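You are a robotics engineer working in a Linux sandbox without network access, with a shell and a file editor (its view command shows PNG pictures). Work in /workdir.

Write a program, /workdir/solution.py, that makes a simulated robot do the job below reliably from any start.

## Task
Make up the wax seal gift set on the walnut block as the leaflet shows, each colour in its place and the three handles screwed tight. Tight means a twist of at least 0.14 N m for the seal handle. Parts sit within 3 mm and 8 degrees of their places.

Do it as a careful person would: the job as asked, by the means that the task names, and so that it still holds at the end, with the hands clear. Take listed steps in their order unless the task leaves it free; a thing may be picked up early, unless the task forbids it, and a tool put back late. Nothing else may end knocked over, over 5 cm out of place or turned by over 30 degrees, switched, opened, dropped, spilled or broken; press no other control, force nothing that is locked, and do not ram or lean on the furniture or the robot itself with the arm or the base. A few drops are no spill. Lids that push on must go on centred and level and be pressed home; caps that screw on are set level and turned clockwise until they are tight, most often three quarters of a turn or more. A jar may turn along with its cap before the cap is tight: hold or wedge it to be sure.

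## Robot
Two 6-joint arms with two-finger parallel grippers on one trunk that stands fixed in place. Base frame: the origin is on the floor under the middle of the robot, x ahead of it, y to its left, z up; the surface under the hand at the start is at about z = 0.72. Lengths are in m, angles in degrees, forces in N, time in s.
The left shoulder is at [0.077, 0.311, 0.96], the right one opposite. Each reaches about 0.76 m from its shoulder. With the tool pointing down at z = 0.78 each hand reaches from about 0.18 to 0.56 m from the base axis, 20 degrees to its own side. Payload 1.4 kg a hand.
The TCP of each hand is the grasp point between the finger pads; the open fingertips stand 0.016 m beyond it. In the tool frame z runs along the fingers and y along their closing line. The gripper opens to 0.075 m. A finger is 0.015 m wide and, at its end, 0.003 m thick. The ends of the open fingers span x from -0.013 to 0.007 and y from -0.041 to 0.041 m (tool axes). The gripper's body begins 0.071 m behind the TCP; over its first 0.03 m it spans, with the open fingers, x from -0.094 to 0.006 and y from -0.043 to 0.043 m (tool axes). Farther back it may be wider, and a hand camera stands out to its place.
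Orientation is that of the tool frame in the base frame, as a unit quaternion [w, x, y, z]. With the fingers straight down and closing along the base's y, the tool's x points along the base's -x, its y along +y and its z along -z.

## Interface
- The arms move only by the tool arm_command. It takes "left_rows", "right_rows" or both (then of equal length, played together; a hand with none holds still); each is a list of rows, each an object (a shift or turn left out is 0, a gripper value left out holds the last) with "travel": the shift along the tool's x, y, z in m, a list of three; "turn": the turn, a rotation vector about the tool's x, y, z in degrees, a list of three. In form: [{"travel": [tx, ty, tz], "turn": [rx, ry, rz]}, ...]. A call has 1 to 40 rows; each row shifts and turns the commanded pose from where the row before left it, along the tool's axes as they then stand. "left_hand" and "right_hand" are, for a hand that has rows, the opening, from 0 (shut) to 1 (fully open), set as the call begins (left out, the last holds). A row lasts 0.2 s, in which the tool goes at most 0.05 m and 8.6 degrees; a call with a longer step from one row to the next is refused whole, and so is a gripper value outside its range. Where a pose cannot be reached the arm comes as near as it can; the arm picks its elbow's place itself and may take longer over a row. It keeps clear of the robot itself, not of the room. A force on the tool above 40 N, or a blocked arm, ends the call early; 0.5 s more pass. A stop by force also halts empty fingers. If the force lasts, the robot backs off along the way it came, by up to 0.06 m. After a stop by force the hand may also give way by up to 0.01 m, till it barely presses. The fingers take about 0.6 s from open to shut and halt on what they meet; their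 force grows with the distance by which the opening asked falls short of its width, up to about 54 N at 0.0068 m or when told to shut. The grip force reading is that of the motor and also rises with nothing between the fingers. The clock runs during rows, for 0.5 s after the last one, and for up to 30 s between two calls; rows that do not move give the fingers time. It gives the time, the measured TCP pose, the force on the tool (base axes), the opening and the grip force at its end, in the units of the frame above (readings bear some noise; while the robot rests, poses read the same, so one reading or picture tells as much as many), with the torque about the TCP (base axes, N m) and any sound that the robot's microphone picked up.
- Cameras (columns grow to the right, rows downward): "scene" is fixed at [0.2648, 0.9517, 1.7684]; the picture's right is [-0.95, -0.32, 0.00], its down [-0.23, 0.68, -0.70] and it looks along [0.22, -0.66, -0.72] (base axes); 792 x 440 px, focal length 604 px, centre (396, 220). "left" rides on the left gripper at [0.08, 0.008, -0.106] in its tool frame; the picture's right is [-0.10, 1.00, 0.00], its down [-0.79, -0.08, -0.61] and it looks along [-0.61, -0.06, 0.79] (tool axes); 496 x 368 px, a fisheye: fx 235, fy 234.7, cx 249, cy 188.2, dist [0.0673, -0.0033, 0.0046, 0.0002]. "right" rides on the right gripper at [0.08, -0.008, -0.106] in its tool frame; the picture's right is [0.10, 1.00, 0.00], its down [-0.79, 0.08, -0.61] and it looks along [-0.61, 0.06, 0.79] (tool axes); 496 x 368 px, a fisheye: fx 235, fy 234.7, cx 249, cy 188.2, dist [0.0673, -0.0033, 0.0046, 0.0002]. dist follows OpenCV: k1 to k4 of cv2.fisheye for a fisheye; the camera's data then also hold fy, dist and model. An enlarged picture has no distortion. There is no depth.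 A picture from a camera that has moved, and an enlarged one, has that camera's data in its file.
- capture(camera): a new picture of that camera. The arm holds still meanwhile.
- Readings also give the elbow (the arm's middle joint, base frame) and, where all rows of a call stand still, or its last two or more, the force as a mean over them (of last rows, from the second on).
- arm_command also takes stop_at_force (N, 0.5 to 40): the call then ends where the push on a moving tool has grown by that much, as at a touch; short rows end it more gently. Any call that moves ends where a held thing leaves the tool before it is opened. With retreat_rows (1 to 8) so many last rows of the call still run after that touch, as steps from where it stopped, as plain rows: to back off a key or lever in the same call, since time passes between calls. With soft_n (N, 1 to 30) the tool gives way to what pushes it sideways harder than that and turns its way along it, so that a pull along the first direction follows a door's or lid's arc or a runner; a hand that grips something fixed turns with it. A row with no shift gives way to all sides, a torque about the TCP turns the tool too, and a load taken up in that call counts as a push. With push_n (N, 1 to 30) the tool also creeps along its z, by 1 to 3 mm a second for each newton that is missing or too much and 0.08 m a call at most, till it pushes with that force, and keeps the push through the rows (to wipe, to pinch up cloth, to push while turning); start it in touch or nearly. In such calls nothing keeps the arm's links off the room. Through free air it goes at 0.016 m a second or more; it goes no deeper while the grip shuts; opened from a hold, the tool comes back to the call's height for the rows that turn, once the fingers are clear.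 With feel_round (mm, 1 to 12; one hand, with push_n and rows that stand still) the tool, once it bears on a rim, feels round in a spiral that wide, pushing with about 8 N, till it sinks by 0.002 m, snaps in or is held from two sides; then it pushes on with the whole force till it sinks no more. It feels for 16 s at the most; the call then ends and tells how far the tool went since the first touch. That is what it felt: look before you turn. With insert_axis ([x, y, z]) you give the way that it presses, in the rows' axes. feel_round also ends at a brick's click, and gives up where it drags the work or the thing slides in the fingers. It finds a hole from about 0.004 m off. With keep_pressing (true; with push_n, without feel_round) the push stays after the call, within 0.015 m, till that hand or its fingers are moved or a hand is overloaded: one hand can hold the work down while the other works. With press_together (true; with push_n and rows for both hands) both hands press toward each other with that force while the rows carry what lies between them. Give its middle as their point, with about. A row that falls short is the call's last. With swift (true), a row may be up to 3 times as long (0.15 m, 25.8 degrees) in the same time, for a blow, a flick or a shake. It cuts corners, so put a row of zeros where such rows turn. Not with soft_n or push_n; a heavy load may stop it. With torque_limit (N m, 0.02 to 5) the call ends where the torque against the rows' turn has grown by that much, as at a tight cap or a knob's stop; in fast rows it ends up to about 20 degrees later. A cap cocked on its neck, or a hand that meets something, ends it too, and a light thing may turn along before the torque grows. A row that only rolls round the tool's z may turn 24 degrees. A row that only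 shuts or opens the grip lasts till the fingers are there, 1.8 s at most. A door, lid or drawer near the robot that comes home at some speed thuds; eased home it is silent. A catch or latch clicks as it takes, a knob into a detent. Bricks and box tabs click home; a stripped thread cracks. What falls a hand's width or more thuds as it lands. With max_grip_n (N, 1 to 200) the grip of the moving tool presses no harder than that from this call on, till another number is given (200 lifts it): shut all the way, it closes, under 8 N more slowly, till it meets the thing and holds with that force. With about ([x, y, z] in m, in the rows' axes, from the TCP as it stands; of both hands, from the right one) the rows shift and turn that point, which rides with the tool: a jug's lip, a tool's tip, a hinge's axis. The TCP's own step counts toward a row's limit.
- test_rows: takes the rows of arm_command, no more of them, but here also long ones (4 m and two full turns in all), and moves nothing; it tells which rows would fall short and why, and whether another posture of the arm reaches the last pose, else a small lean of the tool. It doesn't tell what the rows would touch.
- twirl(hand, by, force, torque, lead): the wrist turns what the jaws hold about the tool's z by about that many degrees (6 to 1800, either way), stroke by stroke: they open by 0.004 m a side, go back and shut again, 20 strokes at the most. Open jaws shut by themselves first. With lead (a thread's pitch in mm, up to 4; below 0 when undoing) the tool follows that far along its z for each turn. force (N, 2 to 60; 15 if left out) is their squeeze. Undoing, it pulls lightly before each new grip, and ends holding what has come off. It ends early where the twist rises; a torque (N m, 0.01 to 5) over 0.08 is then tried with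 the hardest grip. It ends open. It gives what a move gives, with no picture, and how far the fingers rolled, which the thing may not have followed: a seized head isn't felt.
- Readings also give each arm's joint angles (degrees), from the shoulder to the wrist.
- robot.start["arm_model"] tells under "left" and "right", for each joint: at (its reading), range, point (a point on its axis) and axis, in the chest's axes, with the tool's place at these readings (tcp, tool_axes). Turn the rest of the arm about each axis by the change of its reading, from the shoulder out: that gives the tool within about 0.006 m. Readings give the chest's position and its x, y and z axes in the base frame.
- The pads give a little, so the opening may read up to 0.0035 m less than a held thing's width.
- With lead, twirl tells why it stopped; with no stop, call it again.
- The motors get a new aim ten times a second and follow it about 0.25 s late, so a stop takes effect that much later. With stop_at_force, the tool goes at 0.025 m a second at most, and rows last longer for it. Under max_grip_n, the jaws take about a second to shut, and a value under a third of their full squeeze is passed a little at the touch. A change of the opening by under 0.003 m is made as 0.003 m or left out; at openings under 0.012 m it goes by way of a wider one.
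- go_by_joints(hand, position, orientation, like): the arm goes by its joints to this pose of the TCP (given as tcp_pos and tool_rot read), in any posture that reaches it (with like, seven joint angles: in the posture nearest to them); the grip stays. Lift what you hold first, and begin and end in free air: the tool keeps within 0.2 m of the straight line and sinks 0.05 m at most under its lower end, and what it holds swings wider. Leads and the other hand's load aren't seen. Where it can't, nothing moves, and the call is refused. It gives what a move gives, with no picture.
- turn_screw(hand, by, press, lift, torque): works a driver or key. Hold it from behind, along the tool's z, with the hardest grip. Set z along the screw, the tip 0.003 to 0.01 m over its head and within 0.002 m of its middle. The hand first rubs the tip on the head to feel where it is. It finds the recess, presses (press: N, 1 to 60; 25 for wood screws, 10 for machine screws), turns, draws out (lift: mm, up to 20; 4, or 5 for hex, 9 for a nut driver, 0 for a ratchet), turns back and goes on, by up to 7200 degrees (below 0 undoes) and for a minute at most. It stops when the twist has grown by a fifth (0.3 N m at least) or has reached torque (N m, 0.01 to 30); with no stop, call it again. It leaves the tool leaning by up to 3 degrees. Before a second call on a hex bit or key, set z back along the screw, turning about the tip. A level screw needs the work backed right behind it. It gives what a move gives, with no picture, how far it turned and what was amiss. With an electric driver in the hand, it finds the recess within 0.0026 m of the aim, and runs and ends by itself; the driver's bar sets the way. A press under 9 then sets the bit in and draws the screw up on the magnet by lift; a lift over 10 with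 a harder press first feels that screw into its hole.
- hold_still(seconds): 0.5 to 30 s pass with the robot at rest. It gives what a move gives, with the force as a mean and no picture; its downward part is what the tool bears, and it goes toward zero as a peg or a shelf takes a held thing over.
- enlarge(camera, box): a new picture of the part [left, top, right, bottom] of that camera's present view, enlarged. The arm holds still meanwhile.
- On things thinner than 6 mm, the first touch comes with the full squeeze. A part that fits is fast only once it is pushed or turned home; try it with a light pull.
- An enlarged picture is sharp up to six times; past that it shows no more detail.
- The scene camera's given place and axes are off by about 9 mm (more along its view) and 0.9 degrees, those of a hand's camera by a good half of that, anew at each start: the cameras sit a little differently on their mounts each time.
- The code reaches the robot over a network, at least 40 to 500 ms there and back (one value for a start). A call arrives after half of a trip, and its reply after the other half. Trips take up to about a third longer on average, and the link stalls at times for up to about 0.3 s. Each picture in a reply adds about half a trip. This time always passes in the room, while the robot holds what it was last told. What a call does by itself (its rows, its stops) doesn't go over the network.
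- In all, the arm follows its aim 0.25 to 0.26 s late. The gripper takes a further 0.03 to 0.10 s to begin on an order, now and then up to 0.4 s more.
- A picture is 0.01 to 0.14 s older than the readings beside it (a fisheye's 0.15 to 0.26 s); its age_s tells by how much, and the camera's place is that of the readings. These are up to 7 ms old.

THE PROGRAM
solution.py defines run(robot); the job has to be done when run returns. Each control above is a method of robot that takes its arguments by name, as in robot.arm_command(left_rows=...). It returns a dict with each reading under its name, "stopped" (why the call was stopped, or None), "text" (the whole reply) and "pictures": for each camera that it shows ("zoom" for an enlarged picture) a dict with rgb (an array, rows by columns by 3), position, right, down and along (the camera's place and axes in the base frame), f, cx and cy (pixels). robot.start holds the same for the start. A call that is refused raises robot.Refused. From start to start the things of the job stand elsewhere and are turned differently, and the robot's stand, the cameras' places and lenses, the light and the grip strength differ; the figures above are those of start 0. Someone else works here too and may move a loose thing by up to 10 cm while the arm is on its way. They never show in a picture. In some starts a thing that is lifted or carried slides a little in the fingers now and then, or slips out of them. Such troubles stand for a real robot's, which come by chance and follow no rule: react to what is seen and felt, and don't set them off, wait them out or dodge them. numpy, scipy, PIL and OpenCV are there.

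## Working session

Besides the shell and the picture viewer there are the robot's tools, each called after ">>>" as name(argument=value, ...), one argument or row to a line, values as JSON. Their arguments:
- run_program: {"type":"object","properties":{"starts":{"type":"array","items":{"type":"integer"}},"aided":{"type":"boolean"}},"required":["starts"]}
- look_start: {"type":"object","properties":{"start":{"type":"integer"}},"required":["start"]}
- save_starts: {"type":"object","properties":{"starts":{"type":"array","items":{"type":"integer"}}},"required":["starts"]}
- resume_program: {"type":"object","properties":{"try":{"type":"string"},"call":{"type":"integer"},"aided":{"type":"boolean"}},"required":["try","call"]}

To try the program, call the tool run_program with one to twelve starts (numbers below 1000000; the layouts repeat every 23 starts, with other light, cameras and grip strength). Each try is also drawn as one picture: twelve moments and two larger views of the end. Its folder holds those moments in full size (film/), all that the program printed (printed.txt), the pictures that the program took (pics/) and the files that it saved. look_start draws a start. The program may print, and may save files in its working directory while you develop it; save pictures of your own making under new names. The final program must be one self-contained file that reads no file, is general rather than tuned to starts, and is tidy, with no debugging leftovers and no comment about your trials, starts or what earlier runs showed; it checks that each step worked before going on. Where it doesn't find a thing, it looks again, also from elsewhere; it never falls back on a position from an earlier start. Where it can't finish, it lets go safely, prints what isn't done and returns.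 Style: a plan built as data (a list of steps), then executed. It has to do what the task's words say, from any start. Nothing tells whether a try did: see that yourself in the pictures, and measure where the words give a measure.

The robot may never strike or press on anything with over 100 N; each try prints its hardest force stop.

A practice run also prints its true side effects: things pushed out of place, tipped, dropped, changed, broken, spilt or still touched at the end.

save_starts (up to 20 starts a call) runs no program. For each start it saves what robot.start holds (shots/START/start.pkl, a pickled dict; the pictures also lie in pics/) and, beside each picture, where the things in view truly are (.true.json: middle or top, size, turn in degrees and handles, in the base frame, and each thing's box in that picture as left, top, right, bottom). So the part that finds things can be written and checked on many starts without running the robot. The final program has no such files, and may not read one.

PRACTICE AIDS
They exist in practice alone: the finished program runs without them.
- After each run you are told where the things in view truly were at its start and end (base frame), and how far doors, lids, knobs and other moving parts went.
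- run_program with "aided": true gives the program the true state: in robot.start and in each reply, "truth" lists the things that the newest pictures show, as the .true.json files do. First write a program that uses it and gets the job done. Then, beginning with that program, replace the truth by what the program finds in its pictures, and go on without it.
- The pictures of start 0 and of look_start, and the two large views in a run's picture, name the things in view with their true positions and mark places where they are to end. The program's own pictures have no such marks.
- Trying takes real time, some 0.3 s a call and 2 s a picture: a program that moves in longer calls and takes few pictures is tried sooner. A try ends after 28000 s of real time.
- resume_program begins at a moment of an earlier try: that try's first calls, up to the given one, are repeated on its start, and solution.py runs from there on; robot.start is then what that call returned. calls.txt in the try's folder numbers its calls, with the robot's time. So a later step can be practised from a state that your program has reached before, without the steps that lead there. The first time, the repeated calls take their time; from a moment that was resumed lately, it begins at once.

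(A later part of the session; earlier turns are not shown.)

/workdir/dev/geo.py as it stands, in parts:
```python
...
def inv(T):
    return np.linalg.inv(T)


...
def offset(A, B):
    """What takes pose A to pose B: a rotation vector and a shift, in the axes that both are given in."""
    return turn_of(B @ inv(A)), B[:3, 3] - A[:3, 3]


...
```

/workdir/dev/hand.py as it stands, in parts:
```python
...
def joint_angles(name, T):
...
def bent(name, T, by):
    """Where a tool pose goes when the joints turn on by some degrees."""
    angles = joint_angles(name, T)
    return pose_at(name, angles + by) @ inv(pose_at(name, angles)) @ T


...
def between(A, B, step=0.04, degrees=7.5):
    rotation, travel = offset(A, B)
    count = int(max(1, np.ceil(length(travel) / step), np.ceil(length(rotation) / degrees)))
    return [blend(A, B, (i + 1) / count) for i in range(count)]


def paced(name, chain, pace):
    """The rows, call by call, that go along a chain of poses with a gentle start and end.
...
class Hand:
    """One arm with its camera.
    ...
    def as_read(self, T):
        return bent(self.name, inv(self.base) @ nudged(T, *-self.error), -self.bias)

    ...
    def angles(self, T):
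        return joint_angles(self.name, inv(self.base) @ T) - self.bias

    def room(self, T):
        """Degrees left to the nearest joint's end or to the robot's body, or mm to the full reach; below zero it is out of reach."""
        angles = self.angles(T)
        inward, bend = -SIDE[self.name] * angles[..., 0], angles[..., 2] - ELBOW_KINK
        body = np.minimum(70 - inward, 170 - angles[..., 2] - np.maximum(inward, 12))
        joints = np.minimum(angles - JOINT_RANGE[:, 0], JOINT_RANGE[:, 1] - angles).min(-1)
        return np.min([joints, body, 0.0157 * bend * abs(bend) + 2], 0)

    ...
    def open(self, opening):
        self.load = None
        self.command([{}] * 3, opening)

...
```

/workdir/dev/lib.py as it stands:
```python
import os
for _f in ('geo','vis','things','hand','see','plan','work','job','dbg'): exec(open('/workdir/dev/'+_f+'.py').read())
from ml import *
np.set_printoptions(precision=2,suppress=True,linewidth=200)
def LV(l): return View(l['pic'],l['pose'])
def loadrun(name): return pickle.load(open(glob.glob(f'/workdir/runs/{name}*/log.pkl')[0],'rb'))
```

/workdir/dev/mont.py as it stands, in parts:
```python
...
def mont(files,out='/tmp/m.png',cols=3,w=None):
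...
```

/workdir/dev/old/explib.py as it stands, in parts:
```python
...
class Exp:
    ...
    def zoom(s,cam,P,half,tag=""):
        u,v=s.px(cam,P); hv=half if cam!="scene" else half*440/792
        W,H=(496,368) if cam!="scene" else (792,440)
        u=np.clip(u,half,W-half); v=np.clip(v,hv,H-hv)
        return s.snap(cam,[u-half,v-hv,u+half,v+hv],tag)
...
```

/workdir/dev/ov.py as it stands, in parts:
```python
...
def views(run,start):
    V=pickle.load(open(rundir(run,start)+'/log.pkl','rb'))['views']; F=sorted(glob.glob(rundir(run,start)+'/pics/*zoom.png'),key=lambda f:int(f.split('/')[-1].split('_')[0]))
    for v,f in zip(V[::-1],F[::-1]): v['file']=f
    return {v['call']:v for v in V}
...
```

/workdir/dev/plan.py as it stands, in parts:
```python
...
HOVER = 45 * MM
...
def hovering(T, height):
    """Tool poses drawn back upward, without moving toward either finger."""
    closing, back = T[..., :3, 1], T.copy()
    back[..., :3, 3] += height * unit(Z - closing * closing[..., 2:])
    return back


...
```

```bash
cd /workdir/runs; cat 042_start22/printed.txt | head -40; echo; cat 042_start160/printed.txt; echo; cat 042_start147/printed.txt; echo; tail -40 043_start22/trace.txt; tail -25 043_start22/calls.txt | cut -c1-330
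```

```text
Setback on the way to the pink handle tight on the hexagonal die: the pink handle does not show on its die
Setback on the way to the pink handle tight on the hexagonal die: the right arm was stopped: stopped in row 10 (right hand): the force on the tool passed its limit at 40 N (the readings are from after the stop); the commanded pose is now the measured one
Setback on the way to the pink handle tight on the hexagonal die: the right arm was stopped: stopped in row 12 (right hand): the force on the tool passed its limit at 40 N (the readings are from after the stop); the commanded pose is now the measured one
Setback on the way to the pink handle tight on the hexagonal die: the right arm was stopped: stopped in row 12 (right hand): the force on the tool passed its limit at 40 N (the readings are from after the stop); the commanded pose is now the measured one
Setback on the way to the pink handle tight on the hexagonal die: the right arm was stopped: stopped in row 12 (right hand): the force on the tool passed its limit at 40 N (the readings are from after the stop); the commanded pose is now the measured one
Setback on the way to the pink handle tight on the hexagonal die: the right arm was stopped: stopped in row 12 (right hand): the force on the tool passed its limit at 40 N (the readings are from after the stop); the commanded pose is now the measured one
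Setback on the way to the pink handle tight on the hexagonal die: the right arm was stopped: stopped in row 12 (right hand): the force on the tool passed its limit at 40 N (the readings are from after the stop); the commanded pose is now the measured one
Setback on the way to the pink handle tight on the hexagonal die: the right arm was stopped: stopped in row 11 (right hand): the force on the tool passed its limit at 40 N (the readings are from after the stop); the commanded pose is now the measured one
Setback on the way to the pink handle tight on the hexagonal die: the right arm was stopped: stopped in row 11 (right hand): the force on the tool passed its limit at 40 N (the readings are from after the stop); the commanded pose is now the measured one
Setback on the way to the pink handle tight on the hexagonal die: the right arm was stopped: stopped in row 12 (right hand): the force on the tool passed its limit at 40 N (the readings are from after the stop); the commanded pose is now the measured one
Setback on the way to the pink handle tight on the hexagonal die: the right arm was stopped: stopped in row 13 (right hand): the force on the tool passed its limit at 40 N (the readings are from after the stop); the commanded pose is now the measured one
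Setback on the way to the pink handle tight on the hexagonal die: the right arm was stopped: stopped in row 12 (right hand): the force on the tool passed its limit at 40 N (the readings are from after the stop); the commanded pose is now the measured one
Not done: the pink handle tight on the hexagonal die

Setback on the way to the square die in the square pocket: the fingers have missed the square die
Setback on the way to the square die in the square pocket: the square die does not go in
Setback on the way to the pink handle tight on the hexagonal die: the right arm was stopped: stopped in row 11 (right hand): the force on the tool passed its limit at 40 N (the readings are from after the stop); the commanded pose is now the measured one
Setback on the way to the yellow handle tight on the triangular die: the yellow handle has slipped

Setback on the way to the handles within easy reach: the left arm was stopped: stopped in row 1 (left hand): the held thing left the tool; the commanded pose is now the measured one
Setback on the way to the handles within easy reach: there is no way to grip the yellow handle
Setback on the way to the handles within easy reach: there is no way to grip the yellow handle
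Setback on the way to the handles within easy reach: there is no way to grip the yellow handle
Setback on the way to the handles within easy reach: there is no way to grip the yellow handle
Setback on the way to the handles within easy reach: there is no way to grip the yellow handle
Setback on the way to the handles within easy reach: there is no way to grip the yellow handle
Setback on the way to the handles within easy reach: there is no way to grip the yellow handle
Setback on the way to the teal handle tight on the square die: the teal handle does not show on its die
Setback on the way to the pink handle tight on the hexagonal die: the pink handle has slipped
Setback on the way to the yellow handle tight on the triangular die: there is no way to grip the yellow handle
Setback on the way to the yellow handle tight on the triangular die: there is no way to grip the yellow handle
Setback on the way to the yellow handle tight on the triangular die: there is no way to grip the yellow handle
Setback on the way to the yellow handle tight on the triangular die: there is no way to grip the yellow handle
Setback on the way to the yellow handle tight on the triangular die: there is no way to grip the yellow handle
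Setback on the way to the yellow handle tight on the triangular die: there is no way to grip the yellow handle
Setback on the way to the yellow handle tight on the triangular die: there is no way to grip the yellow handle
Setback on the way to the yellow handle tight on the triangular die: there is no way to grip the yellow handle
Setback on the way to the handles within easy reach: there is no way to grip the yellow handle
Setback on the way to the handles within easy reach: there is no way to grip the yellow handle
Setback on the way to the handles within easy reach: there is no way to grip the yellow handle
Setback on the way to the handles within easy reach: there is no way to grip the yellow handle
Setback on the way to the yellow handle tight on the triangular die: there is no way to grip the yellow handle
Setback on the way to the yellow handle tight on the triangular die: there is no way to grip the yellow handle
Setback on the way to the yellow handle tight on the triangular die: there is no way to grip the yellow handle
Setback on the way to the yellow handle tight on the triangular die: there is no way to grip the yellow handle
Not done: the handles within easy reach
Not done: the yellow handle tight on the triangular die

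660 1291 SETBACK the right arm was stopped: stopped in row 11 (right hand): the force on the tool passed its limit at 40 N (the readings are from after the stop); the commanded pose is now the measured one
660 1291 RECOVER 
662 1296   ! right F [-3.8 -0.2 -2.8] stopped in row 10 (right hand): the force on the tool passed its limit at 40 N (the readings are from after the stop); the commanded pose is now the measured one stopped in row 10 (right hand): the force on the tool passed its limit at 40 N (the readings are from after the stop); the commanded pose is now the measured one
662 1296 SETBACK the right arm was stopped: stopped in row 10 (right hand): the force on the tool passed its limit at 40 N (the readings are from after the stop); the commanded pose is now the measured one
662 1296 STEP 14 the pink handle tight on the hexagonal die cpu 90
666 1303    loc q0.50 shown0.42 [ 0.3 -0.6  0.6] [-2.3 -1.  -2.8]
666 1303    fit pink handle q0.71 at [  36.5 -100.     8.5] t0.5 moved [ 0.1 -0.5 -0.2] [ 0.2 -0.1 -0.7] TRUE[1 1 1] t0
666 1303  sits pink handle True 0.7
666 1303  stroke right 150 lean10
669 1310    loc q0.42 shown0.20 [-0.  -0.3  0.4] [-5.8 -1.9 -1.3]
669 1310    fit hexagonal die q0.78 at [ 36.  -99.6  -5.3] t1.2 moved [-0.4 -1.1 -3.8] [-0.2  0.5  1.5] TRUE[ 1  0 -2] t0
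669 1310    fit pink handle q0.72 at [ 35.8 -99.5   9.8] t0.5 moved [ 1.   1.2 -0.1] [ 0.9 -0.7 -0.9] TRUE[1 1 0] t0
669 1310   gap 0.0 err [-5.8 -1.9 -1.3] F [-4.6, -1.7, -1.3] M [0.03, -0.07, 0.01]
672 1314    loc q0.44 shown0.20 [-0.1 -0.   0. ] [-1.2  0.1  0.8]
672 1314    fit hexagonal die q0.75 at [ 35.9 -99.6  -5.5] t1.0 moved [-0.6 -0.9 -3.7] [-0.3  0.6  1.3] TRUE[ 1  0 -2] t0
672 1314    fit pink handle q0.69 at [ 36.1 -99.6   8.9] t0.9 moved [1.4 1.  0.9] [ 1.2 -1.2 -1.6] TRUE[1 1 1] t0
672 1314   gap 0.0 err [-7.  -1.8 -0.5] F [-5.6, -1.6, -0.9] M [0.0, 0.0, -0.02]
675 1319    loc q0.43 shown0.26 [ 0.1 -0.2 -0.4] [ 1.6 -2.6 -0.5]
675 1319    fit hexagonal die q0.71 at [  35.7 -100.1   -5.8] t1.1 moved [ 1.  -0.5 -3.6] [-0.4 -0.3  1. ] TRUE[ 1  1 -2] t0
675 1319    fit pink handle q0.72 at [  36.1 -100.1    8.6] t0.2 moved [-1.1  0.4 -0.4] [ 0.8  1.  -1.6] TRUE[1 1 1] t0
675 1319   gap 0.0 err [-5.4 -4.4 -0.9] F [-3.8, -1.7, -0.2] M [-0.01, 0.0, 0.0]
678 1325    loc q0.43 shown0.32 [-0.1  0.3 -0.2] [-0.5 -0.9  0.9]
678 1325    fit hexagonal die q0.73 at [  35.8 -100.3   -5.4] t1.8 moved [ 1.2  1.3 -4. ] [ 0.  -0.6  1.4] TRUE[ 1  2 -2] t0
678 1325    fit pink handle q0.64 at [  36.2 -100.7    9.8] t0.9 moved [-2.  -1.7 -0.1] [-1.   1.3 -0.8] TRUE[1 1 0] t0
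678 1325   gap 0.0 err [-5.9 -5.3 -0.1] F [-5.2, -2.1, -0.5] M [0.0, 0.01, -0.02]
679 1327   shut w25.3 g49.8 F [-4.5, -1.9, -1.2]
681 1330   pressed [ 0.4 -1.2  3. ] [-0.2 -0.2  2.8] F [3.5, 0.4, 6.8] M [-0.02, 0.09, 0.4] w25.3
683 1332    loc q0.41 shown0.29 [-0.  -0.5 -0. ] [-5.8 -2.8 -1.1]
683 1332    fit hexagonal die q0.68 at [  36.  -100.5   -5.5] t1.8 moved [ 1.1 -1.5 -5.2] [-0.4 -0.7  1.3] TRUE[ 1  2 -2] t0
683 1332    fit pink handle q0.67 at [  35.7 -100.6    9.5] t0.7 moved [-1.6  1.1  0.3] [ 0.8  1.2 -1. ] TRUE[2 1 0] t0
683 1332   gap 0.0 err [-5.8 -2.8 -1.1] F [5.5, 2.4, 0.1] M [-0.02, 0.05, 0.0]
687 1339   shut w25.3 g50.6 F [-5.3, -2.2, -0.3]
689 1342   pressed [1.7 0.2 1.7] [ 0.3 -0.2  2.7] F [-4.7, -2.0, 0.8] M [0.0, -0.07, 0.42] w25.3
691 1344    loc q0.44 shown0.32 [ 0.1 -0.5  0.1] [-6.2 -2.3 -0.3]
691 1344    fit hexagonal die q0.71 at [  35.9 -100.5   -5.4] t1.7 moved [ 1.  -1.3 -4.8] [-0.4 -0.8  1.4] TRUE[ 1  2 -2] t0
691 1344    fit pink handle q0.66 at [  35.7 -100.7    9.7] t0.7 moved [-1.5  0.9 -0.3] [ 0.7  1.1 -0.9] TRUE[2 1 0] t0
691 1344   gap 0.0 err [-6.2 -2.3 -0.3] F [-4.7, -1.9, -0.2] M [0.0, -0.02, 0.06]
692 1348   ! right F [-2.7 -0.7 -1.3] stopped in row 12 (right hand): the force on the tool passed its limit at 40 N (the readings are from after the stop); the commanded pose is now the measured one stopped in row 12 (right hand): the force on the tool passed its limit at 40 N (the readings are from after the stop); the commanded pose is now the measured one
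692 1348 SETBACK the right arm was stopped: stopped in row 12 (right hand): the force on the tool passed its limit at 40 N (the readings are from after the stop); the commanded pose is now the measured one
692 1348 END cpu 92 rss 307
668 1309.8 s arm_command
669 1310.0 s enlarge
670 1312.7 s arm_command
671 1313.6 s arm_command
672 1313.9 s enlarge
673 1318.1 s arm_command
674 1319.1 s arm_command
675 1319.4 s enlarge
676 1323.8 s arm_command
677 1324.8 s arm_command
678 1325.1 s enlarge
679 1327.1 s arm_command
680 1329.5 s arm_command
681 1330.5 s arm_command
682 1332.0 s arm_command
683 1332.3 s enlarge
684 1335.4 s arm_command
685 1336.4 s arm_command
686 1337.4 s arm_command
687 1339.0 s arm_command
688 1341.4 s arm_command
689 1342.4 s arm_command
690 1344.0 s arm_command
691 1344.2 s enlarge
692 1348.2 s arm_command
```

```bash
cd /workdir/dev; cat c88.py; cat ov.py | head -40; cat > c90.py <<'E'
from ov import *
np.set_printoptions(precision=1,suppress=True,linewidth=200)
r=views(43,22)[691]
class R: pass
h=Hand.__new__(Hand); h.name='right'; h.base=r['base']; h.bias=r['bias']; h.error=r['error']; h.mount=r['mount']
P=r['pose']@inv(r['mount'])
print(r['joints'], joint_angles('right',r['reading']), h.bias)
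h.error=np.array(offset(h.base@bent('right',r['reading'],h.bias),P))
up=hovering(P,HOVER); print('room',h.room(P),h.room(up),h.angles(P),h.angles(up))
chain=[r['reading']]+[h.as_read(T) for T in between(P,up,0.02)]
print(joint_angles('right',np.array(chain)))
for rows in paced('right',chain,10):
    for x in rows: print(np.array(x['travel'])*1000,np.array(x['turn']))
E
OMP_NUM_THREADS=1 python3 c90.py
```

```text
from ov import *
import sys,re
S=pickle.load(open('/workdir/shots/0/start.pkl','rb'))
class R: start=S
for run in sys.argv[1:]:
  for d in sorted(glob.glob('/workdir/runs/%03d_start*'%int(run))):
    L=pickle.load(open(d+'/log.pkl','rb')); V={v['call']:v for v in L['views']}
    lines=open(d+'/trace.txt').read().split('\n'); out=[]
    for i,l in enumerate(lines):
        if ' gap ' in l:
            nxt=[x for x in lines[i+1:i+4] if 'settle' not in x][0]
            if 'STEP' in nxt or 'stopped' in nxt:
                v=V[int(l.split()[0])]; h=Hand(R,v['hand']); h.base,h.bias,h.error=v['base'],v['bias'],v['error']; T=v['pose']@inv(v['mount'])
                a=[joint_angles(h.name,h.as_read(P)) for P in (T,hovering(T,HOVER))]
                if a[1][2]<48: print(d.split('/')[-1],h.name,l.split()[0],a[0].round(),a[1].round(),'lean%.0f head%.0f'%(angle(T[:3,2],-Z),bearing(T[:3,2])),'cam',(apply(inv(h.base),v['pose'][:3,3])*1000).round(),' STOP'*('stopped' in nxt))
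"""ov.py RUN START calls [cols width]: overlays"""
from lib import *
from PIL import Image, ImageDraw
def rundir(run,start): return glob.glob(f'/workdir/runs/{int(run):03d}_start{start}')[0]
def views(run,start):
    V=pickle.load(open(rundir(run,start)+'/log.pkl','rb'))['views']; F=sorted(glob.glob(rundir(run,start)+'/pics/*zoom.png'),key=lambda f:int(f.split('/')[-1].split('_')[0]))
    for v,f in zip(V[::-1],F[::-1]): v['file']=f
    return {v['call']:v for v in V}
def getview(run,start,r):
    f=r['file']
    return View(dict(rgb=np.array(Image.open(f).convert('RGB')),f=r['f'],cx=r['centre'][0]+.5,cy=r['centre'][1]+.5),r['pose'])
if __name__=='__main__':
    run,start=sys.argv[1:3]; V=views(run,start); ims=[]; calls=[]
    for a in sys.argv[3].split(','):
        lo,hi=map(int,(a+'-'+a).split('-')[:2]); calls+=[c for c in V if lo<=c<=hi]
    for c in calls:
        r=V[c]; v=getview(run,start,r)
        im=Image.fromarray(overlay(v,[(FIXTURE,HERE,(0,255,255))]*('loc' in r)+[(PARTS[n].form.shape,T,(255,0,255)) for n,T,q in r['items']]))
        ImageDraw.Draw(im).text((3,15),'call %d'%c,fill=(255,255,0)); ims.append(np.array(im))
    mont(ims,cols=int(sys.argv[4]) if len(sys.argv)>4 else 3,w=int(sys.argv[5]) if len(sys.argv)>5 else None)
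[21.2, 63.0, 0.0, 42.6, 61.4, 81.9, -42.0] [ 21.2  62.8  42.9  61.2   8.  -41.9] [-2.7  0.5 -1.3  7.  -0.5 -2.9]
room 22.598477801424114 12.266077203745883 [ 21.3  59.2  50.   57.3   8.  -42. ] [ 21.3  59.4  39.3  67.7   8.  -42. ]
[[ 21.2  62.8  42.9  61.2   8.  -41.9]
 [ 21.2  62.9  39.4  64.7   8.  -41.9]
 [ 21.2  63.6  34.7  68.7   8.  -41.9]
 [ 21.2  65.4  27.6  73.9   8.  -41.9]]
[-0.6 -0.1 -2.1] [ 0.  0. -0.]
[-1.2 -0.3 -4.1] [ 0.  0. -0.]
[-1.7 -0.4 -6.2] [ 0.  0. -0.]
[-1.7 -0.4 -6. ] [ 0.  0. -0.]
[-1.9 -0.4 -6.6] [ 0.  0. -0.]
[-1.5 -0.3 -5.2] [ 0.  0. -0.]
[-0.9 -0.2 -3.3] [ 0.  0. -0.]
[-0.9 -0.2 -3.3] [ 0.  0. -0.]
[-0.8 -0.2 -2.6] [ 0.  0. -0.]
[-0.6 -0.1 -2. ] [ 0.  0. -0.]
[-0.4 -0.1 -1.3] [ 0.  0. -0.]
[-0.2 -0.  -0.7] [ 0.  0. -0.]
```

```bash
cd /workdir/dev; OMP_NUM_THREADS=1 python3 c88.py 39 40 41 43 | cut -c1-200; grep -h "stopped in row" ../runs/0[34]*/trace.txt | grep -v SETBACK | grep -v "held thing" | cut -c1-150 | sort | uniq | head -40
```

```text
039_start105 right 944 [ 35.  62.  46.  63.   8. -44.] [ 35.  63.  34.  74.   8. -44.] lean10 head80 cam [ 469. -113.  921.] 
039_start112 right 847 [ 33.  60.  52.  59.  13. -46.] [ 33.  59.  44.  68.  13. -46.] lean15 head82 cam [ 468. -107.  893.] 
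039_start113 right 540 [ 22.  56.  56.  52.   8. -45.] [ 22.  55.  48.  61.   8. -45.] lean15 head67 cam [ 488. -218.  907.] 
039_start113 right 708 [ 17.  57.  54.  57.   4. -45.] [ 17.  56.  46.  67.   4. -45.] lean10 head61 cam [ 486. -263.  920.] 
039_start93 right 899 [ 33.  57.  56.  55.  13. -42.] [ 33.  55.  48.  65.  13. -42.] lean16 head80 cam [ 468. -130.  899.] 
039_start94 left 941 [-30.  59.  54.  61.   8. -46.] [-30.  58.  45.  70.   8. -46.] lean15 head15 cam [405.  42. 892.] 
040_start104 left 959 [-32.  58.  54.  60.  12. -45.] [-32.  57.  46.  69.  12. -45.] lean15 head14 cam [404.  31. 900.] 
040_start113 right 608 [ 22.  57.  54.  54.   8. -44.] [ 22.  57.  45.  64.   8. -44.] lean15 head68 cam [ 490. -219.  909.] 
040_start113 right 775 [ 17.  57.  55.  57.   4. -44.] [ 17.  56.  46.  67.   4. -44.] lean9 head63 cam [ 484. -265.  918.] 
040_start81 left 880 [-32.  58.  54.  60.  12. -46.] [-32.  57.  45.  70.  12. -46.] lean16 head16 cam [396.  26. 904.] 
040_start86 left 862 [-30.  61.  47.  65.   6. -42.] [-30.  62.  36.  76.   6. -42.] lean9 head12 cam [385.  14. 916.] 
040_start90 right 524 [ 22.  57.  56.  52.   9. -45.] [ 22.  56.  48.  61.   9. -45.] lean15 head68 cam [ 492. -210.  894.] 
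040_start90 right 696 [ 17.  57.  55.  56.   5. -44.] [ 17.  56.  47.  66.   5. -44.] lean10 head62 cam [ 488. -255.  906.] 
040_start98 right 1048 [ 36.  61.  47.  61.   6. -43.] [ 36.  61.  37.  72.   6. -43.] lean10 head80 cam [ 459. -108.  919.] 
041_start118 left 1010 [-25.  57.  56.  64.   8. -43.] [-25.  56.  47.  74.   8. -43.] lean10 head24 cam [404.  57. 904.] 
041_start119 right 799 [ 14.  57.  56.  56.  11. -43.] [ 14.  56.  48.  65.  11. -43.] lean15 head56 cam [ 493. -252.  904.] 
041_start120 right 698 [ 16.  62.  47.  64.   7. -42.] [ 16.  62.  36.  74.   7. -42.] lean10 head65 cam [ 506. -287.  914.] 
041_start123 right 940 [ 35.  58.  52.  58.   9. -43.] [ 36.  58.  43.  68.   9. -43.] lean10 head78 cam [ 448. -104.  914.] 
041_start133 left 862 [-31.  60.  49.  64.   7. -42.] [-31.  60.  39.  74.   7. -42.] lean10 head15 cam [372.  12. 913.] 
043_start22 right 591 [ 21.  59.  51.  57.   7. -42.] [ 21.  59.  41.  67.   7. -42.] lean10 head67 cam [ 502. -237.  913.]  STOP
043_start22 right 625 [ 21.  59.  50.  57.   8. -42.] [ 21.  59.  39.  68.   8. -42.] lean10 head66 cam [ 504. -237.  918.]  STOP
043_start22 right 659 [ 21.  60.  49.  58.   8. -42.] [ 21.  60.  39.  68.   8. -42.] lean10 head68 cam [ 505. -237.  915.]  STOP
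043_start22 right 691 [ 21.  59.  50.  57.   8. -42.] [ 21.  59.  39.  68.   8. -42.] lean10 head67 cam [ 505. -237.  916.]  STOP
239  449   ! right F [-6.4 -0.5 -4.4] stopped in row 12 (right hand): the force on the tool passed its limit at 40 N (the readings are from after the 
324  677   ! left F [ 0.7 -0.8 -1.2] stopped in row 6 (left hand): the force on the tool changed by as much as was asked; the commanded pose now lies 
375  662   ! right F [ 2.9 -1.6  3.8] stopped in row 5 (right hand): the force on the tool changed by as much as was asked; the commanded pose now lie
376  746   ! left F [-3.7  2.3  1. ] stopped in row 1 (left hand): the force on the tool passed its limit at 40 N (the readings are from after the sto
592 1177   ! right F [ 1.   0.6 -2.7] stopped in row 13 (right hand): the force on the tool passed its limit at 40 N (the readings are from after the 
594 1181   ! right F [ 0.2  0.6 -1. ] stopped in row 8 (right hand): the force on the tool passed its limit at 40 N (the readings are from after the s
626 1235   ! right F [ 1.7  0.2 -1.6] stopped in row 10 (right hand): the force on the tool passed its limit at 40 N (the readings are from after the 
627 1236   ! right F [4.5 1.6 0.2] stopped in row 1 (right hand): the force on the tool passed its limit at 40 N (the readings are from after the stop
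660 1291   ! right F [-4.1 -2.2 -3.2] stopped in row 11 (right hand): the force on the tool passed its limit at 40 N (the readings are from after the 
662 1296   ! right F [-3.8 -0.2 -2.8] stopped in row 10 (right hand): the force on the tool passed its limit at 40 N (the readings are from after the 
692 1348   ! right F [-2.7 -0.7 -1.3] stopped in row 12 (right hand): the force on the tool passed its limit at 40 N (the readings are from after the 
810 1400   ! right F [ 4.3  1.  -1. ] stopped in row 22 (right hand): the force on the tool passed its limit at 40 N (the readings are from after the 
811 1402   ! right F [ 1.1  0.1 -1.5] stopped in row 5 (right hand): the force on the tool passed its limit at 40 N (the readings are from after the s
812 1408   ! right F [ 0.8 -1.1  1.2] stopped in row 30 (right hand): the force on the tool changed by as much as was asked; the commanded pose now li
```

```bash
cd /workdir/dev; sed -i "s/a=\[joint_angles(h.name,h.as_read(P)) for P in (T,hovering(T,HOVER))\]/a=[joint_angles(h.name,P) for P in (v['reading'],hovering(v['reading'],HOVER))]/; s/a\[1\]\[2\]<48/a[1][2]<42/" c88.py; OMP_NUM_THREADS=1 python3 c88.py 36 37 38 39 40 41 43 | cut -c1-200; grep -l "passed its limit" ../runs/0[34]*/trace.txt
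```

```text
../runs/030_start25/trace.txt
../runs/030_start3/trace.txt
../runs/039_start113/trace.txt
../runs/043_start22/trace.txtTraceback (most recent call last):
  File "/workdir/dev/c88.py", line 7, in <module>
    L=pickle.load(open(d+'/log.pkl','rb')); V={v['call']:v for v in L['views']}
                  ~~~~^^^^^^^^^^^^^^^^^^^
FileNotFoundError: [Errno 2] No such file or directory: '/workdir/runs/036_start14/log.pkl'
```

```bash
cd /workdir/dev; OMP_NUM_THREADS=1 python3 c88.py 37 38 39 40 41 43 2>&1| cut -c1-200; grep -B6 -m1 "passed its limit" ../runs/039_start113/trace.txt | cut -c1-200
```

```text
Traceback (most recent call last):
  File "/workdir/dev/c88.py", line 7, in <module>
    L=pickle.load(open(d+'/log.pkl','rb')); V={v['call']:v for v in L['views']}
                  ~~~~^^^^^^^^^^^^^^^^^^^
FileNotFoundError: [Errno 2] No such file or directory: '/workdir/runs/037_start21/log.pkl'
234  435   lag [ 0.4 -1.  -1.7]
235  435    loc q0.57 shown0.15 [-0.2 -0.3 -0.2] [ 0.2  0.  -0.9]
235  435    fit square die q0.67 at [-129.5  -67.6   22.2] t34.8 moved [ 4.5 -9.   0.6] [ 0.4  0.  -0.4] TRUE[ 0 -1 -2] t23
235  435  put True [ 36.  -40.   -6.8] r[ -0.  -0. -90.]
238  444    loc q0.47 shown0.24 [ 0.2 -1.9  0.3] [-5.1 -1.5 -5.9]
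238  444    fit square die q0.70 at [ 33.4 -43.2  19.6] t2.4 moved [0.2 0.2 0.1] [-0. -0.  1.] TRUE[-1  2  2] t12
239  449   ! right F [-6.4 -0.5 -4.4] stopped in row 12 (right hand): the force on the tool passed its limit at 40 N (the readings are from after the stop); the commanded pose is now the measured one 
```

```bash
cd /workdir/dev; OMP_NUM_THREADS=1 python3 c88.py 39 40 41 43 2>&1| cut -c1-200; python3 - <<'E'
from ov import *
V=views(39,113)
for c in (235,238):
    print(c,V[c]['joints'])
E
```

```text
039_start105 right 944 [ 35.  63.  44.  64.   9. -44.] [ 35.  64.  31.  76.   9. -44.] lean10 head80 cam [ 469. -113.  921.] 
039_start112 right 847 [ 33.  60.  50.  60.  13. -46.] [ 33.  60.  39.  71.  13. -46.] lean15 head82 cam [ 468. -107.  893.] 
040_start86 left 862 [-31.  62.  46.  65.   6. -42.] [-31.  62.  35.  76.   6. -42.] lean9 head12 cam [385.  14. 916.] 
040_start98 right 1048 [ 36.  61.  47.  61.   7. -43.] [ 36.  60.  38.  71.   7. -43.] lean10 head80 cam [ 459. -108.  919.] 
041_start120 right 698 [ 15.  63.  44.  65.   7. -42.] [ 15.  64.  31.  77.   7. -42.] lean10 head65 cam [ 506. -287.  914.] 
041_start123 right 940 [ 35.  60.  48.  61.   9. -43.] [ 35.  60.  38.  71.   9. -43.] lean10 head78 cam [ 448. -104.  914.] 
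041_start133 left 862 [-31.  61.  48.  65.   6. -41.] [-31.  61.  37.  75.   6. -41.] lean10 head15 cam [372.  12. 913.] 
043_start22 right 591 [ 21.  64.  42.  62.   8. -42.] [ 22.  65.  30.  73.   7. -42.] lean10 head67 cam [ 502. -237.  913.]  STOP
043_start22 right 625 [ 21.  64.  40.  63.   8. -42.] [ 21.  66.  26.  75.   8. -42.] lean10 head66 cam [ 504. -237.  918.]  STOP
043_start22 right 659 [ 21.  65.  40.  63.   8. -42.] [ 21.  67.  25.  75.   8. -42.] lean10 head68 cam [ 505. -237.  915.]  STOP
043_start22 right 691 [ 21.  63.  43.  61.   8. -42.] [ 21.  63.  31.  72.   8. -42.] lean10 head67 cam [ 505. -237.  916.]  STOP
235 [30.9, 30.4, 0.0, 107.0, 34.3, 98.6, 10.0]
238 [8.1, 73.2, 0.0, 37.5, 70.4, 63.8, 79.0]
```

```bash
cd /workdir/dev; ls ../runs/042_start147/film; ls ../runs/042_start147/pics | grep -c png; grep -n "" ../runs/042_start147/calls.txt | sed -n '330,480p' | awk '{printf "%s %s %s | ", $1,$2,$4}' | cut -c1-4000; grep -n "STEP 12" -A75 ../runs/043_start147/trace.txt | cut -c1-190
```

```text
00_0s.png
01_50s.png
02_106s.png
03_181s.png
04_287s.png
05_454s.png
06_717s.png
07_899s.png
08_1115s.png
09_1384s.png
10_1710s.png
11_2065s.png
193
330:330 514.8 arm_command | 331:331 515.6 arm_command | 332:332 515.7 enlarge | 333:333 529.7 arm_command | 334:334 530.5 arm_command | 335:335 537.5 arm_command | 336:336 538.3 arm_command | 337:337 538.4 enlarge | 338:338 542.2 arm_command | 339:339 543.0 arm_command | 340:340 543.8 arm_command | 341:341 550.8 arm_command | 342:342 551.5 arm_command | 343:343 559.3 arm_command | 344:344 560.0 arm_command | 345:345 565.4 arm_command | 346:346 566.2 arm_command | 347:347 566.9 arm_command | 348:348 567.0 enlarge | 349:349 581.6 arm_command | 350:350 582.4 arm_command | 351:351 582.5 enlarge | 352:352 589.9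 arm_command | 353:353 590.7 arm_command | 354:354 591.5 arm_command | 355:355 598.1 arm_command | 356:356 598.9 arm_command | 357:357 599.0 enlarge | 358:358 601.5 arm_command | 359:359 602.2 arm_command | 360:360 602.3 enlarge | 361:361 606.3 arm_command | 362:362 607.0 arm_command | 363:363 615.1 arm_command | 364:364 615.9 arm_command | 365:365 622.2 arm_command | 366:366 623.0 arm_command | 367:367 623.1 enlarge | 368:368 636.9 arm_command | 369:369 637.7 arm_command | 370:370 638.5 arm_command | 371:371 638.5 enlarge | 372:372 647.5 arm_command | 373:373 648.3 arm_command | 374:374 654.8 arm_command | 375:375 655.6 arm_command | 376:376 655.6 enlarge | 377:377 662.9 arm_command | 378:378 663.6 arm_command | 379:379 670.3 arm_command | 380:380 671.1 arm_command | 381:381 671.9 arm_command | 382:382 672.0 enlarge | 383:383 674.6 arm_command | 384:384 675.4 arm_command | 385:385 676.1 arm_command | 386:386 679.3 arm_command | 387:387 680.1 arm_command | 388:388 680.9 arm_command | 389:389 681.7 arm_command | 390:390 682.5 arm_command | 391:391 683.2 arm_command | 392:392 684.0 arm_command | 393:393 684.8 arm_command | 394:394 687.0 arm_command | 395:395 688.4 arm_command | 396:396 691.1 arm_command | 397:397 691.9 arm_command | 398:398 698.7 arm_command | 399:399 699.5 arm_command | 400:400 704.9 arm_command | 401:401 705.7 arm_command | 402:402 705.8 enlarge | 403:403 716.5 arm_command | 404:404 718.7 arm_command | 405:405 719.5 arm_command | 406:406 721.4 arm_command | 407:407 722.1 arm_command | 408:408 722.9 arm_command | 409:409 723.0 enlarge | 410:410 733.2 arm_command | 411:411 735.5 arm_command | 412:412 736.3 arm_command | 413:413 737.1 arm_command | 414:414 740.4 arm_command | 415:415 741.1 arm_command | 416:416 741.2 enlarge | 417:417 751.6 arm_command | 418:418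 753.2 arm_command | 419:419 754.0 arm_command | 420:420 756.2 arm_command | 421:421 757.0 arm_command | 422:422 757.1 enlarge | 423:423 767.5 arm_command | 424:424 770.0 arm_command | 425:425 770.8 arm_command | 426:426 771.6 arm_command | 427:427 775.3 arm_command | 428:428 776.1 arm_command | 429:429 776.2 enlarge | 430:430 787.0 arm_command | 431:431 788.6 arm_command | 432:432 789.4 arm_command | 433:433 791.7 arm_command | 434:434 792.5 arm_command | 435:435 792.5 enlarge | 436:436 803.6 arm_command | 437:437 806.1 arm_command | 438:438 806.9 arm_command | 439:439 807.7 arm_command | 440:440 811.5 arm_command | 441:441 812.3 arm_command | 442:442 813.0 arm_command | 443:443 813.1 enlarge | 444:444 824.2 arm_command | 445:445 825.8 arm_command | 446:446 826.5 arm_command | 447:447 829.3 arm_command | 448:448 830.0 arm_command | 449:449 830.1 enlarge | 450:450 833.6 arm_command | 451:451 834.4 arm_command | 452:452 834.5 enlarge | 453:453 836.5 arm_command | 454:454 837.2 arm_command | 455:455 839.0 arm_command | 456:456 839.8 arm_command | 457:457 842.0 arm_command | 458:458 843.3 arm_command | 459:459 844.1 arm_command | 460:460 844.2 enlarge | 461:461 852.6 arm_command | 462:462 853.4 arm_command | 463:463 854.2 arm_command | 464:464 854.2 enlarge | 465:465 857.6 arm_command | 466:466 858.4 arm_command | 467:467 858.4 enlarge | 468:468 862.1 arm_command | 469:469 862.9 arm_command | 470:470 863.7 arm_command | 471:471 863.7 enlarge | 472:472 865.4 arm_command | 473:473 867.0 arm_command | 474:474 867.8 arm_command | 475:475 868.6 arm_command | 476:
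157:199  343 STEP 12 the handles within easy reach cpu 80
158-204  356    see yellow ha 0.71 [226 -77 -16] t84
159-204  356  RAKE left cost 14.9 n6 lean68 room3 at [226.4 -77.2 -16. ]
160-210  378    see yellow ha 0.75 [229 -79 -15] t86 TRUE[-7  1 -1] t84
161-210  378  RAKE left cost 15.7 n4 lean68 room4 at [229.1 -78.9 -14.6]
162-215  391  DRAWN
163-220  405    see yellow ha 0.68 [219 -77 -16] t83
164-220  405  take left MAKESHIFT cost 37.3 w27 open39 lean70 roll-68 skew0 room15
165-227  429    see yellow ha 0.36 [221 -87 -15] t84
166-227  429  RAKE right cost 14.4 n6 lean68 room4 at [220.6 -87.3 -15.2]
167-233  447    see yellow ha 0.59 [217 -77 -16] t83 TRUE[-1 -2  0] t83
168-233  447  RAKE left cost 13.8 n8 lean68 room3 at [217.3 -77.4 -15.8]
169-238  463    anchor left 14 innov [ 0.4 -0.  -0.4] [-2.2  0.  -2.5] bias [ 0.1  0.1 -0.1  0.7 -0.8 -0.2] base [512.8  22.4 748.9]
170-238  463    board q0.97 [ 0.2 -0.  -0.2] [-2.4  0.1 -2.4]
171-238  463    see yellow ha 0.65 [217 -79 -15] t85 TRUE[-1  0 -1] t83
172-238  463  RAKE left cost 14.2 n7 lean68 room4 at [216.5 -79.5 -15.5]
173-242  476  DRAWN
174-245  483    see yellow ha 0.73 [198 -77 -15] t87
175-245  483  RAKE left cost 12.5 n10 lean62 room5 at [198.1 -76.9 -15.5]
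176-249  498    anchor left 15 innov [ 0.3 -0.  -0.4] [-1.5  0.  -1.4] bias [ 0.1  0.2 -0.2  0.7 -0.8 -0.2] base [513.   22.2 748.4]
177-249  498    board q0.97 [ 0.2  0.  -0.2] [-1.6  0.  -1.4]
178-249  498    see yellow ha 0.77 [194 -72 -15] t85 TRUE[ 0  0 -1] t84
179-249  498  RAKE left cost 11.8 n11 lean62 room7 at [194.5 -72.3 -15.5]
180-253  512  DRAWN
181-259  526    see yellow ha 0.53 [151 -52 -16] t83 TRUE[-4 -4  0] t83
182-259  526  take left MAKESHIFT cost 8.7 w27 open39 lean44 roll-36 skew0 room19
183-264  547    anchor left 16 innov [-0.2  1.1 -0.2] [ 0.3 -0.   1.1] bias [ 0.   0.2 -0.1  0.7 -0.8 -0.2] base [513.   22.1 748.3]
184-264  547    board q0.74 [-0.   0.  -0.2] [-0.6 -0.   0.4]
185-264  547    see yellow ha 0.70 [148 -62 -16] t85 TRUE[-1  6  0] t83
186-264  547  take left MAKESHIFT cost 7.8 w27 open33 lean45 roll-36 skew0 room20
187-268  554   pressed [ 1. -3.  4.] [-0.7 -0.2 -0. ] F [-5.8, 3.1, 4.1] M [0.0, 0.03, 0.06] w33.0
188-270  556   pressed [ 1.8 -3.2  6.3] [-0.6 -0.3  0.1] F [-7.1, 3.1, 7.0] M [0.05, 0.14, 0.0] w33.0
189-272  558   pressed [ 1.8 -3.3  7.7] [-0.6 -0.3  0.1] F [-4.9, 1.9, 9.3] M [0.08, 0.25, 0.02] w33.0
190-273  559   shut w25.4 g34.9 F [0.7, -0.2, 3.6]
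191-275  562   lag [-2.5  0.7 -5.4]
192-276  562    fit yellow handle q0.68 at [131.  -94.7  14.8] t85.0 moved [ 0.6 -3.  -3.9] [-1.9  7.2  1.5] TRUE[ 1  5 -3] t84
193-276  562  put False [-227.6  220.3  -19.7] r[-75.4 -36.8 -26.1]
194-279  570    fit yellow handle q0.67 at [-229.   221.6   18.7] t79.9 moved [ 2.7  0.9 -2.9] [-1.   0.8 -0.4] TRUE[4 2 1] t80
195-279  570    fit yellow handle q0.66 at [-228.9  221.2   18.6] t80.0 moved [ 2.4  1.6 -2.8] [-0.9  0.4 -0.6] TRUE[4 2 1] t80
196-282  574   ! left F [ 2.6  3.4 15.7]  
197-283  575   ! left F [ 2.1  3.5 12.5]  
198-283  575   pressed [ 1.5 -0.1  2.5] [-0.2 -0.  -0. ] F [2.1, 3.5, 12.5] M [0.07, 0.09, -0.02] w25.1
199-286  579 STEP 13 the teal handle tight on the square die cpu 115
200-293  591    anchor right 13 innov [ 0.5 -0.3  0.1] [-0.2 -1.5  0.6] bias [ 0.4  0.2 -0.9 -5.8  0.5  1. ] base [541.5  33.6 747.8]
201-293  591    board q0.50 [ 0.1 -0.1 -0.1] [ 0.1 -0.6  0.9]
202-293  591    see teal hand 0.78 [ -11 -265   -5] t91 TRUE[-1  0  0] t90
203-293  591  take right  cost 0.7 w27 open49 lean31 roll-1 skew0 room47
204-296  597    anchor right 14 innov [-0.2  0.  -0.2] [0.4 0.6 2.9] bias [ 0.5  0.2 -0.8 -5.9  0.4  1. ] base [541.5  33.7 747.2]
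205-296  597    board q0.64 [-0.1 -0.  -0.1] [0.5 0.3 2.7]
206-296  597    see pink hand 0.21 [ -26 -181   -7] t84; teal hand 0.71 [ -11 -265   -5] t90 TRUE[-1  0  0] t90; yellow ha 0.17 [  21 -308   -1] t91
207-296  597  take right  cost -0.8 w27 open49 lean30 roll-2 skew0 room49
208-301  604   shut w25.7 g34.6 F [0.8, 0.0, -0.1]
209-303  606   lag [-0.7 -0.  -2.5]
210-304  606    fit teal handle q0.61 at [  26.3 -261.6   37.2] t90.5 moved [-0.4 -0.2 -0.2] [-0.7 -0.1 -0.5] TRUE[-2  1 -1] t90
211-304  606  put True [ 36.  -40.   14.2] r[  0.   0. 144.]
212-309  620    loc q0.45 shown0.17 [ 0.3 -0.3  0.1] [-5.6 -8.2 -1.7]
213-309  620    fit teal handle q0.63 at [ 30.8 -46.1  42.7] t0.9 moved [-0.  -0.1 -2.7] [-0.1  0.1  0.2] TRUE[2 1 0] t1
214-309  620    fit teal handle q0.57 at [ 30.8 -46.1  42.5] t0.9 moved [-0.   0.   0.4] [-0.  0. -0.] TRUE[2 1 0] t1
215-309  620    fit teal handle q0.63 at [ 30.8 -46.1  42.7] t0.9 chosen TRUE[2 1 0] t1
216-312  624   lag [-0.2  0.3 -0.9]
217-313  624    loc q0.52 shown0.16 [-0.2 -0.3 -0.1] [ 2.6  2.2 -0.3]
218-313  624    fit teal handle q0.62 at [ 38.9 -37.4  21.2] t0.5 moved [-0.  -0.1 -1.1] [0.  0.  0.1] TRUE[2 0 0] t1
219-313  624    fit teal handle q0.58 at [ 38.9 -37.4  21.1] t0.5 moved [ 0.  -0.  -0.8] [ 0. -0.  0.] TRUE[2 1 0] t1
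220-315  628   pressed [ 0.2 -0.9  4.8] [-0.6 -0.3 -0.2] F [-3.1, -3.4, 2.6] M [-0.03, 0.1, 0.03] w25.7
221-316  628    loc q0.53 shown0.17 [ 0.1 -0.2  0.3] [0.2 2.  0.5]
222-316  628    fit teal handle q0.59 at [ 36.7 -39.4  17.1] t0.5 moved [0.2 0.3 0.4] [-0.1  0.   0. ] TRUE[2 0 0] t1
223-316  628    fit teal handle q0.59 at [ 36.7 -39.4  17.1] t0.5 moved [0.2 0.3 0.5] [-0.1  0.   0. ] TRUE[2 0 0] t1
224-316  628   corner 3.0
225-318  631   lag [ 0.3 -0.4  3.2]
226-319  631    loc q0.53 shown0.15 [-0.1 -0.   0. ] [-0.6  0.6 -0.7]
227-319  631    fit teal handle q0.61 at [ 35.7 -40.3  24.8] t0.5 moved [-0.   0.1 -0.3] [-0.   0.   0.1] TRUE[2 1 1] t1
228-319  631    fit teal handle q0.61 at [ 35.7 -40.3  24.7] t0.4 moved [ 0.   0.1 -0.5] [-0.  0.  0.] TRUE[2 1 1] t1
229-321  638   pressed [ 0.7 -0.1  2.3] [-0.4 -0.1  0.1] F [-0.8, 0.7, 1.7] M [0.02, 0.09, 0.01] w25.7
230-322  638    loc q0.52 shown0.17 [ 0.1  0.1 -0. ] [ 0.6 -0.1  0.8]
231-322  638    fit teal handle q0.61 at [ 36.2 -39.8  14.5] t1.4 moved [ 0.8  1.3 -1.8] [-0.2  0.1 -0.3] TRUE[2 0 0] t2
232-322  638    fit teal handle q0.60 at [ 36.2 -39.8  14.9] t1.2 moved [ 0.7  1.1 -1.7] [-0.3  0.2  0.1] TRUE[2 0 0] t2
```

```bash
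cd /workdir/dev; cat > fp.py <<'E'
"""fp.py RUN START lo hi [cols w]: pictures of a final-build run by call number"""
import sys,glob; from mont import mont
from PIL import Image, ImageDraw; import numpy as np
d='/workdir/runs/%03d_start%s'%(int(sys.argv[1]),sys.argv[2]); lo,hi=int(sys.argv[3]),int(sys.argv[4])
C=[int(l.split()[0]) for l in open(d+'/calls.txt') if 'enlarge' in l]
F=sorted(glob.glob(d+'/pics/*zoom.png'),key=lambda f:int(f.split('/')[-1].split('_')[0])); ims=[]
for c,f in zip(C[::-1],F[::-1]):
    if lo<=c<=hi:
        im=Image.open(f).convert('RGB').resize((320,320)); ImageDraw.Draw(im).text((3,15),str(c),fill=(255,0,0)); ims.append(np.array(im))
print(len(C),len(F),len(ims)); mont(ims[::-1],cols=int(sys.argv[5]) if len(sys.argv)>5 else 5,w=int(sys.argv[6]) if len(sys.argv)>6 else None)
E
python3 fp.py 42 147 400 530 5 300;  sed -n '476,540p' ../runs/042_start147/calls.txt| awk '{printf "%s %s %s | ", $1,$2,$4}'; ls ../runs/042_start147/pics | head -5
```

```text
190 190 23
476 877.4 arm_command | 477 878.1 arm_command | 478 878.9 arm_command | 479 884.6 arm_command | 480 885.4 arm_command | 481 886.1 arm_command | 482 886.2 enlarge | 483 887.7 arm_command | 484 889.9 arm_command | 485 890.6 arm_command | 486 895.1 arm_command | 487 895.9 arm_command | 488 896.0 enlarge | 489 899.1 arm_command | 490 899.8 arm_command | 491 899.9 enlarge | 492 904.4 arm_command | 493 905.2 arm_command | 494 905.3 enlarge | 495 908.2 arm_command | 496 909.0 arm_command | 497 909.0 enlarge | 498 910.7 arm_command | 499 911.5 arm_command | 500 911.5 enlarge | 501 926.6 arm_command | 502 927.4 arm_command | 503 932.5 arm_command | 504 933.3 arm_command | 505 933.4 enlarge | 506 935.3 arm_command | 507 936.0 arm_command | 508 936.8 arm_command | 509 938.4 arm_command | 510 939.2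 arm_command | 511 940.8 arm_command | 512 942.1 arm_command | 513 942.9 arm_command | 514 943.0 enlarge | 515 949.2 arm_command | 516 950.0 arm_command | 517 950.0 enlarge | 518 951.2 arm_command | 519 952.0 arm_command | 520 952.8 arm_command | 521 954.7 arm_command | 522 955.5 arm_command | 523 956.9 arm_command | 524 958.3 arm_command | 525 959.1 arm_command | 526 963.6 arm_command | 527 964.4 arm_command | 528 964.5 enlarge | 529 971.9 arm_command | 530 972.7 arm_command | 531 972.7 enlarge | 532 974.6 arm_command | 533 975.4 arm_command | 534 977.0 arm_command | 535 977.8 arm_command | 536 979.2 arm_command | 537 980.5 arm_command | 538 981.4 arm_command | 539 981.5 enlarge | 540 986.7 arm_command | 000_left.json
000_left.png
000_right.json
000_right.png
000_scene.json
```

View /tmp/m.png

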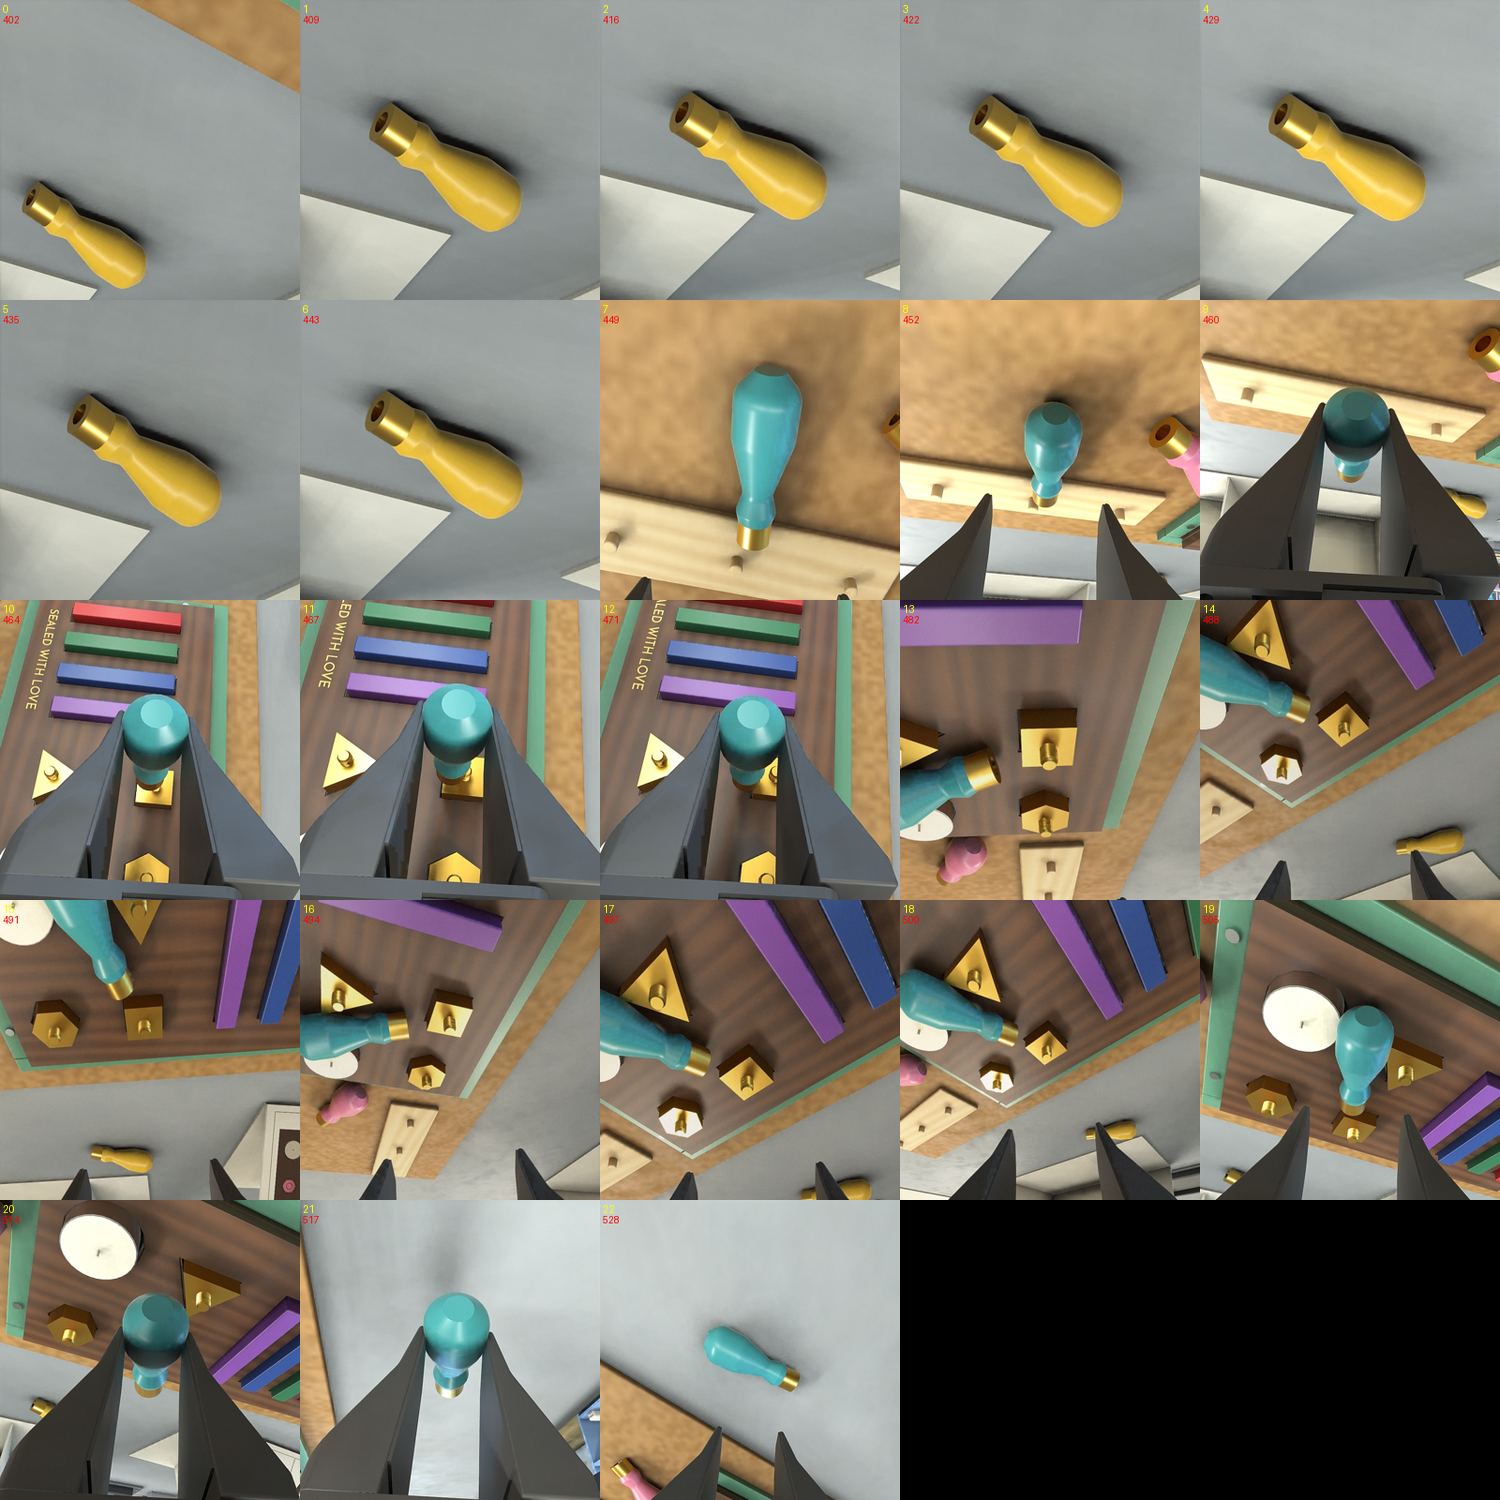

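```bash
cd /workdir/dev; python3 fp.py 42 147 330 403 4 330
```

```text
190 190 11
```

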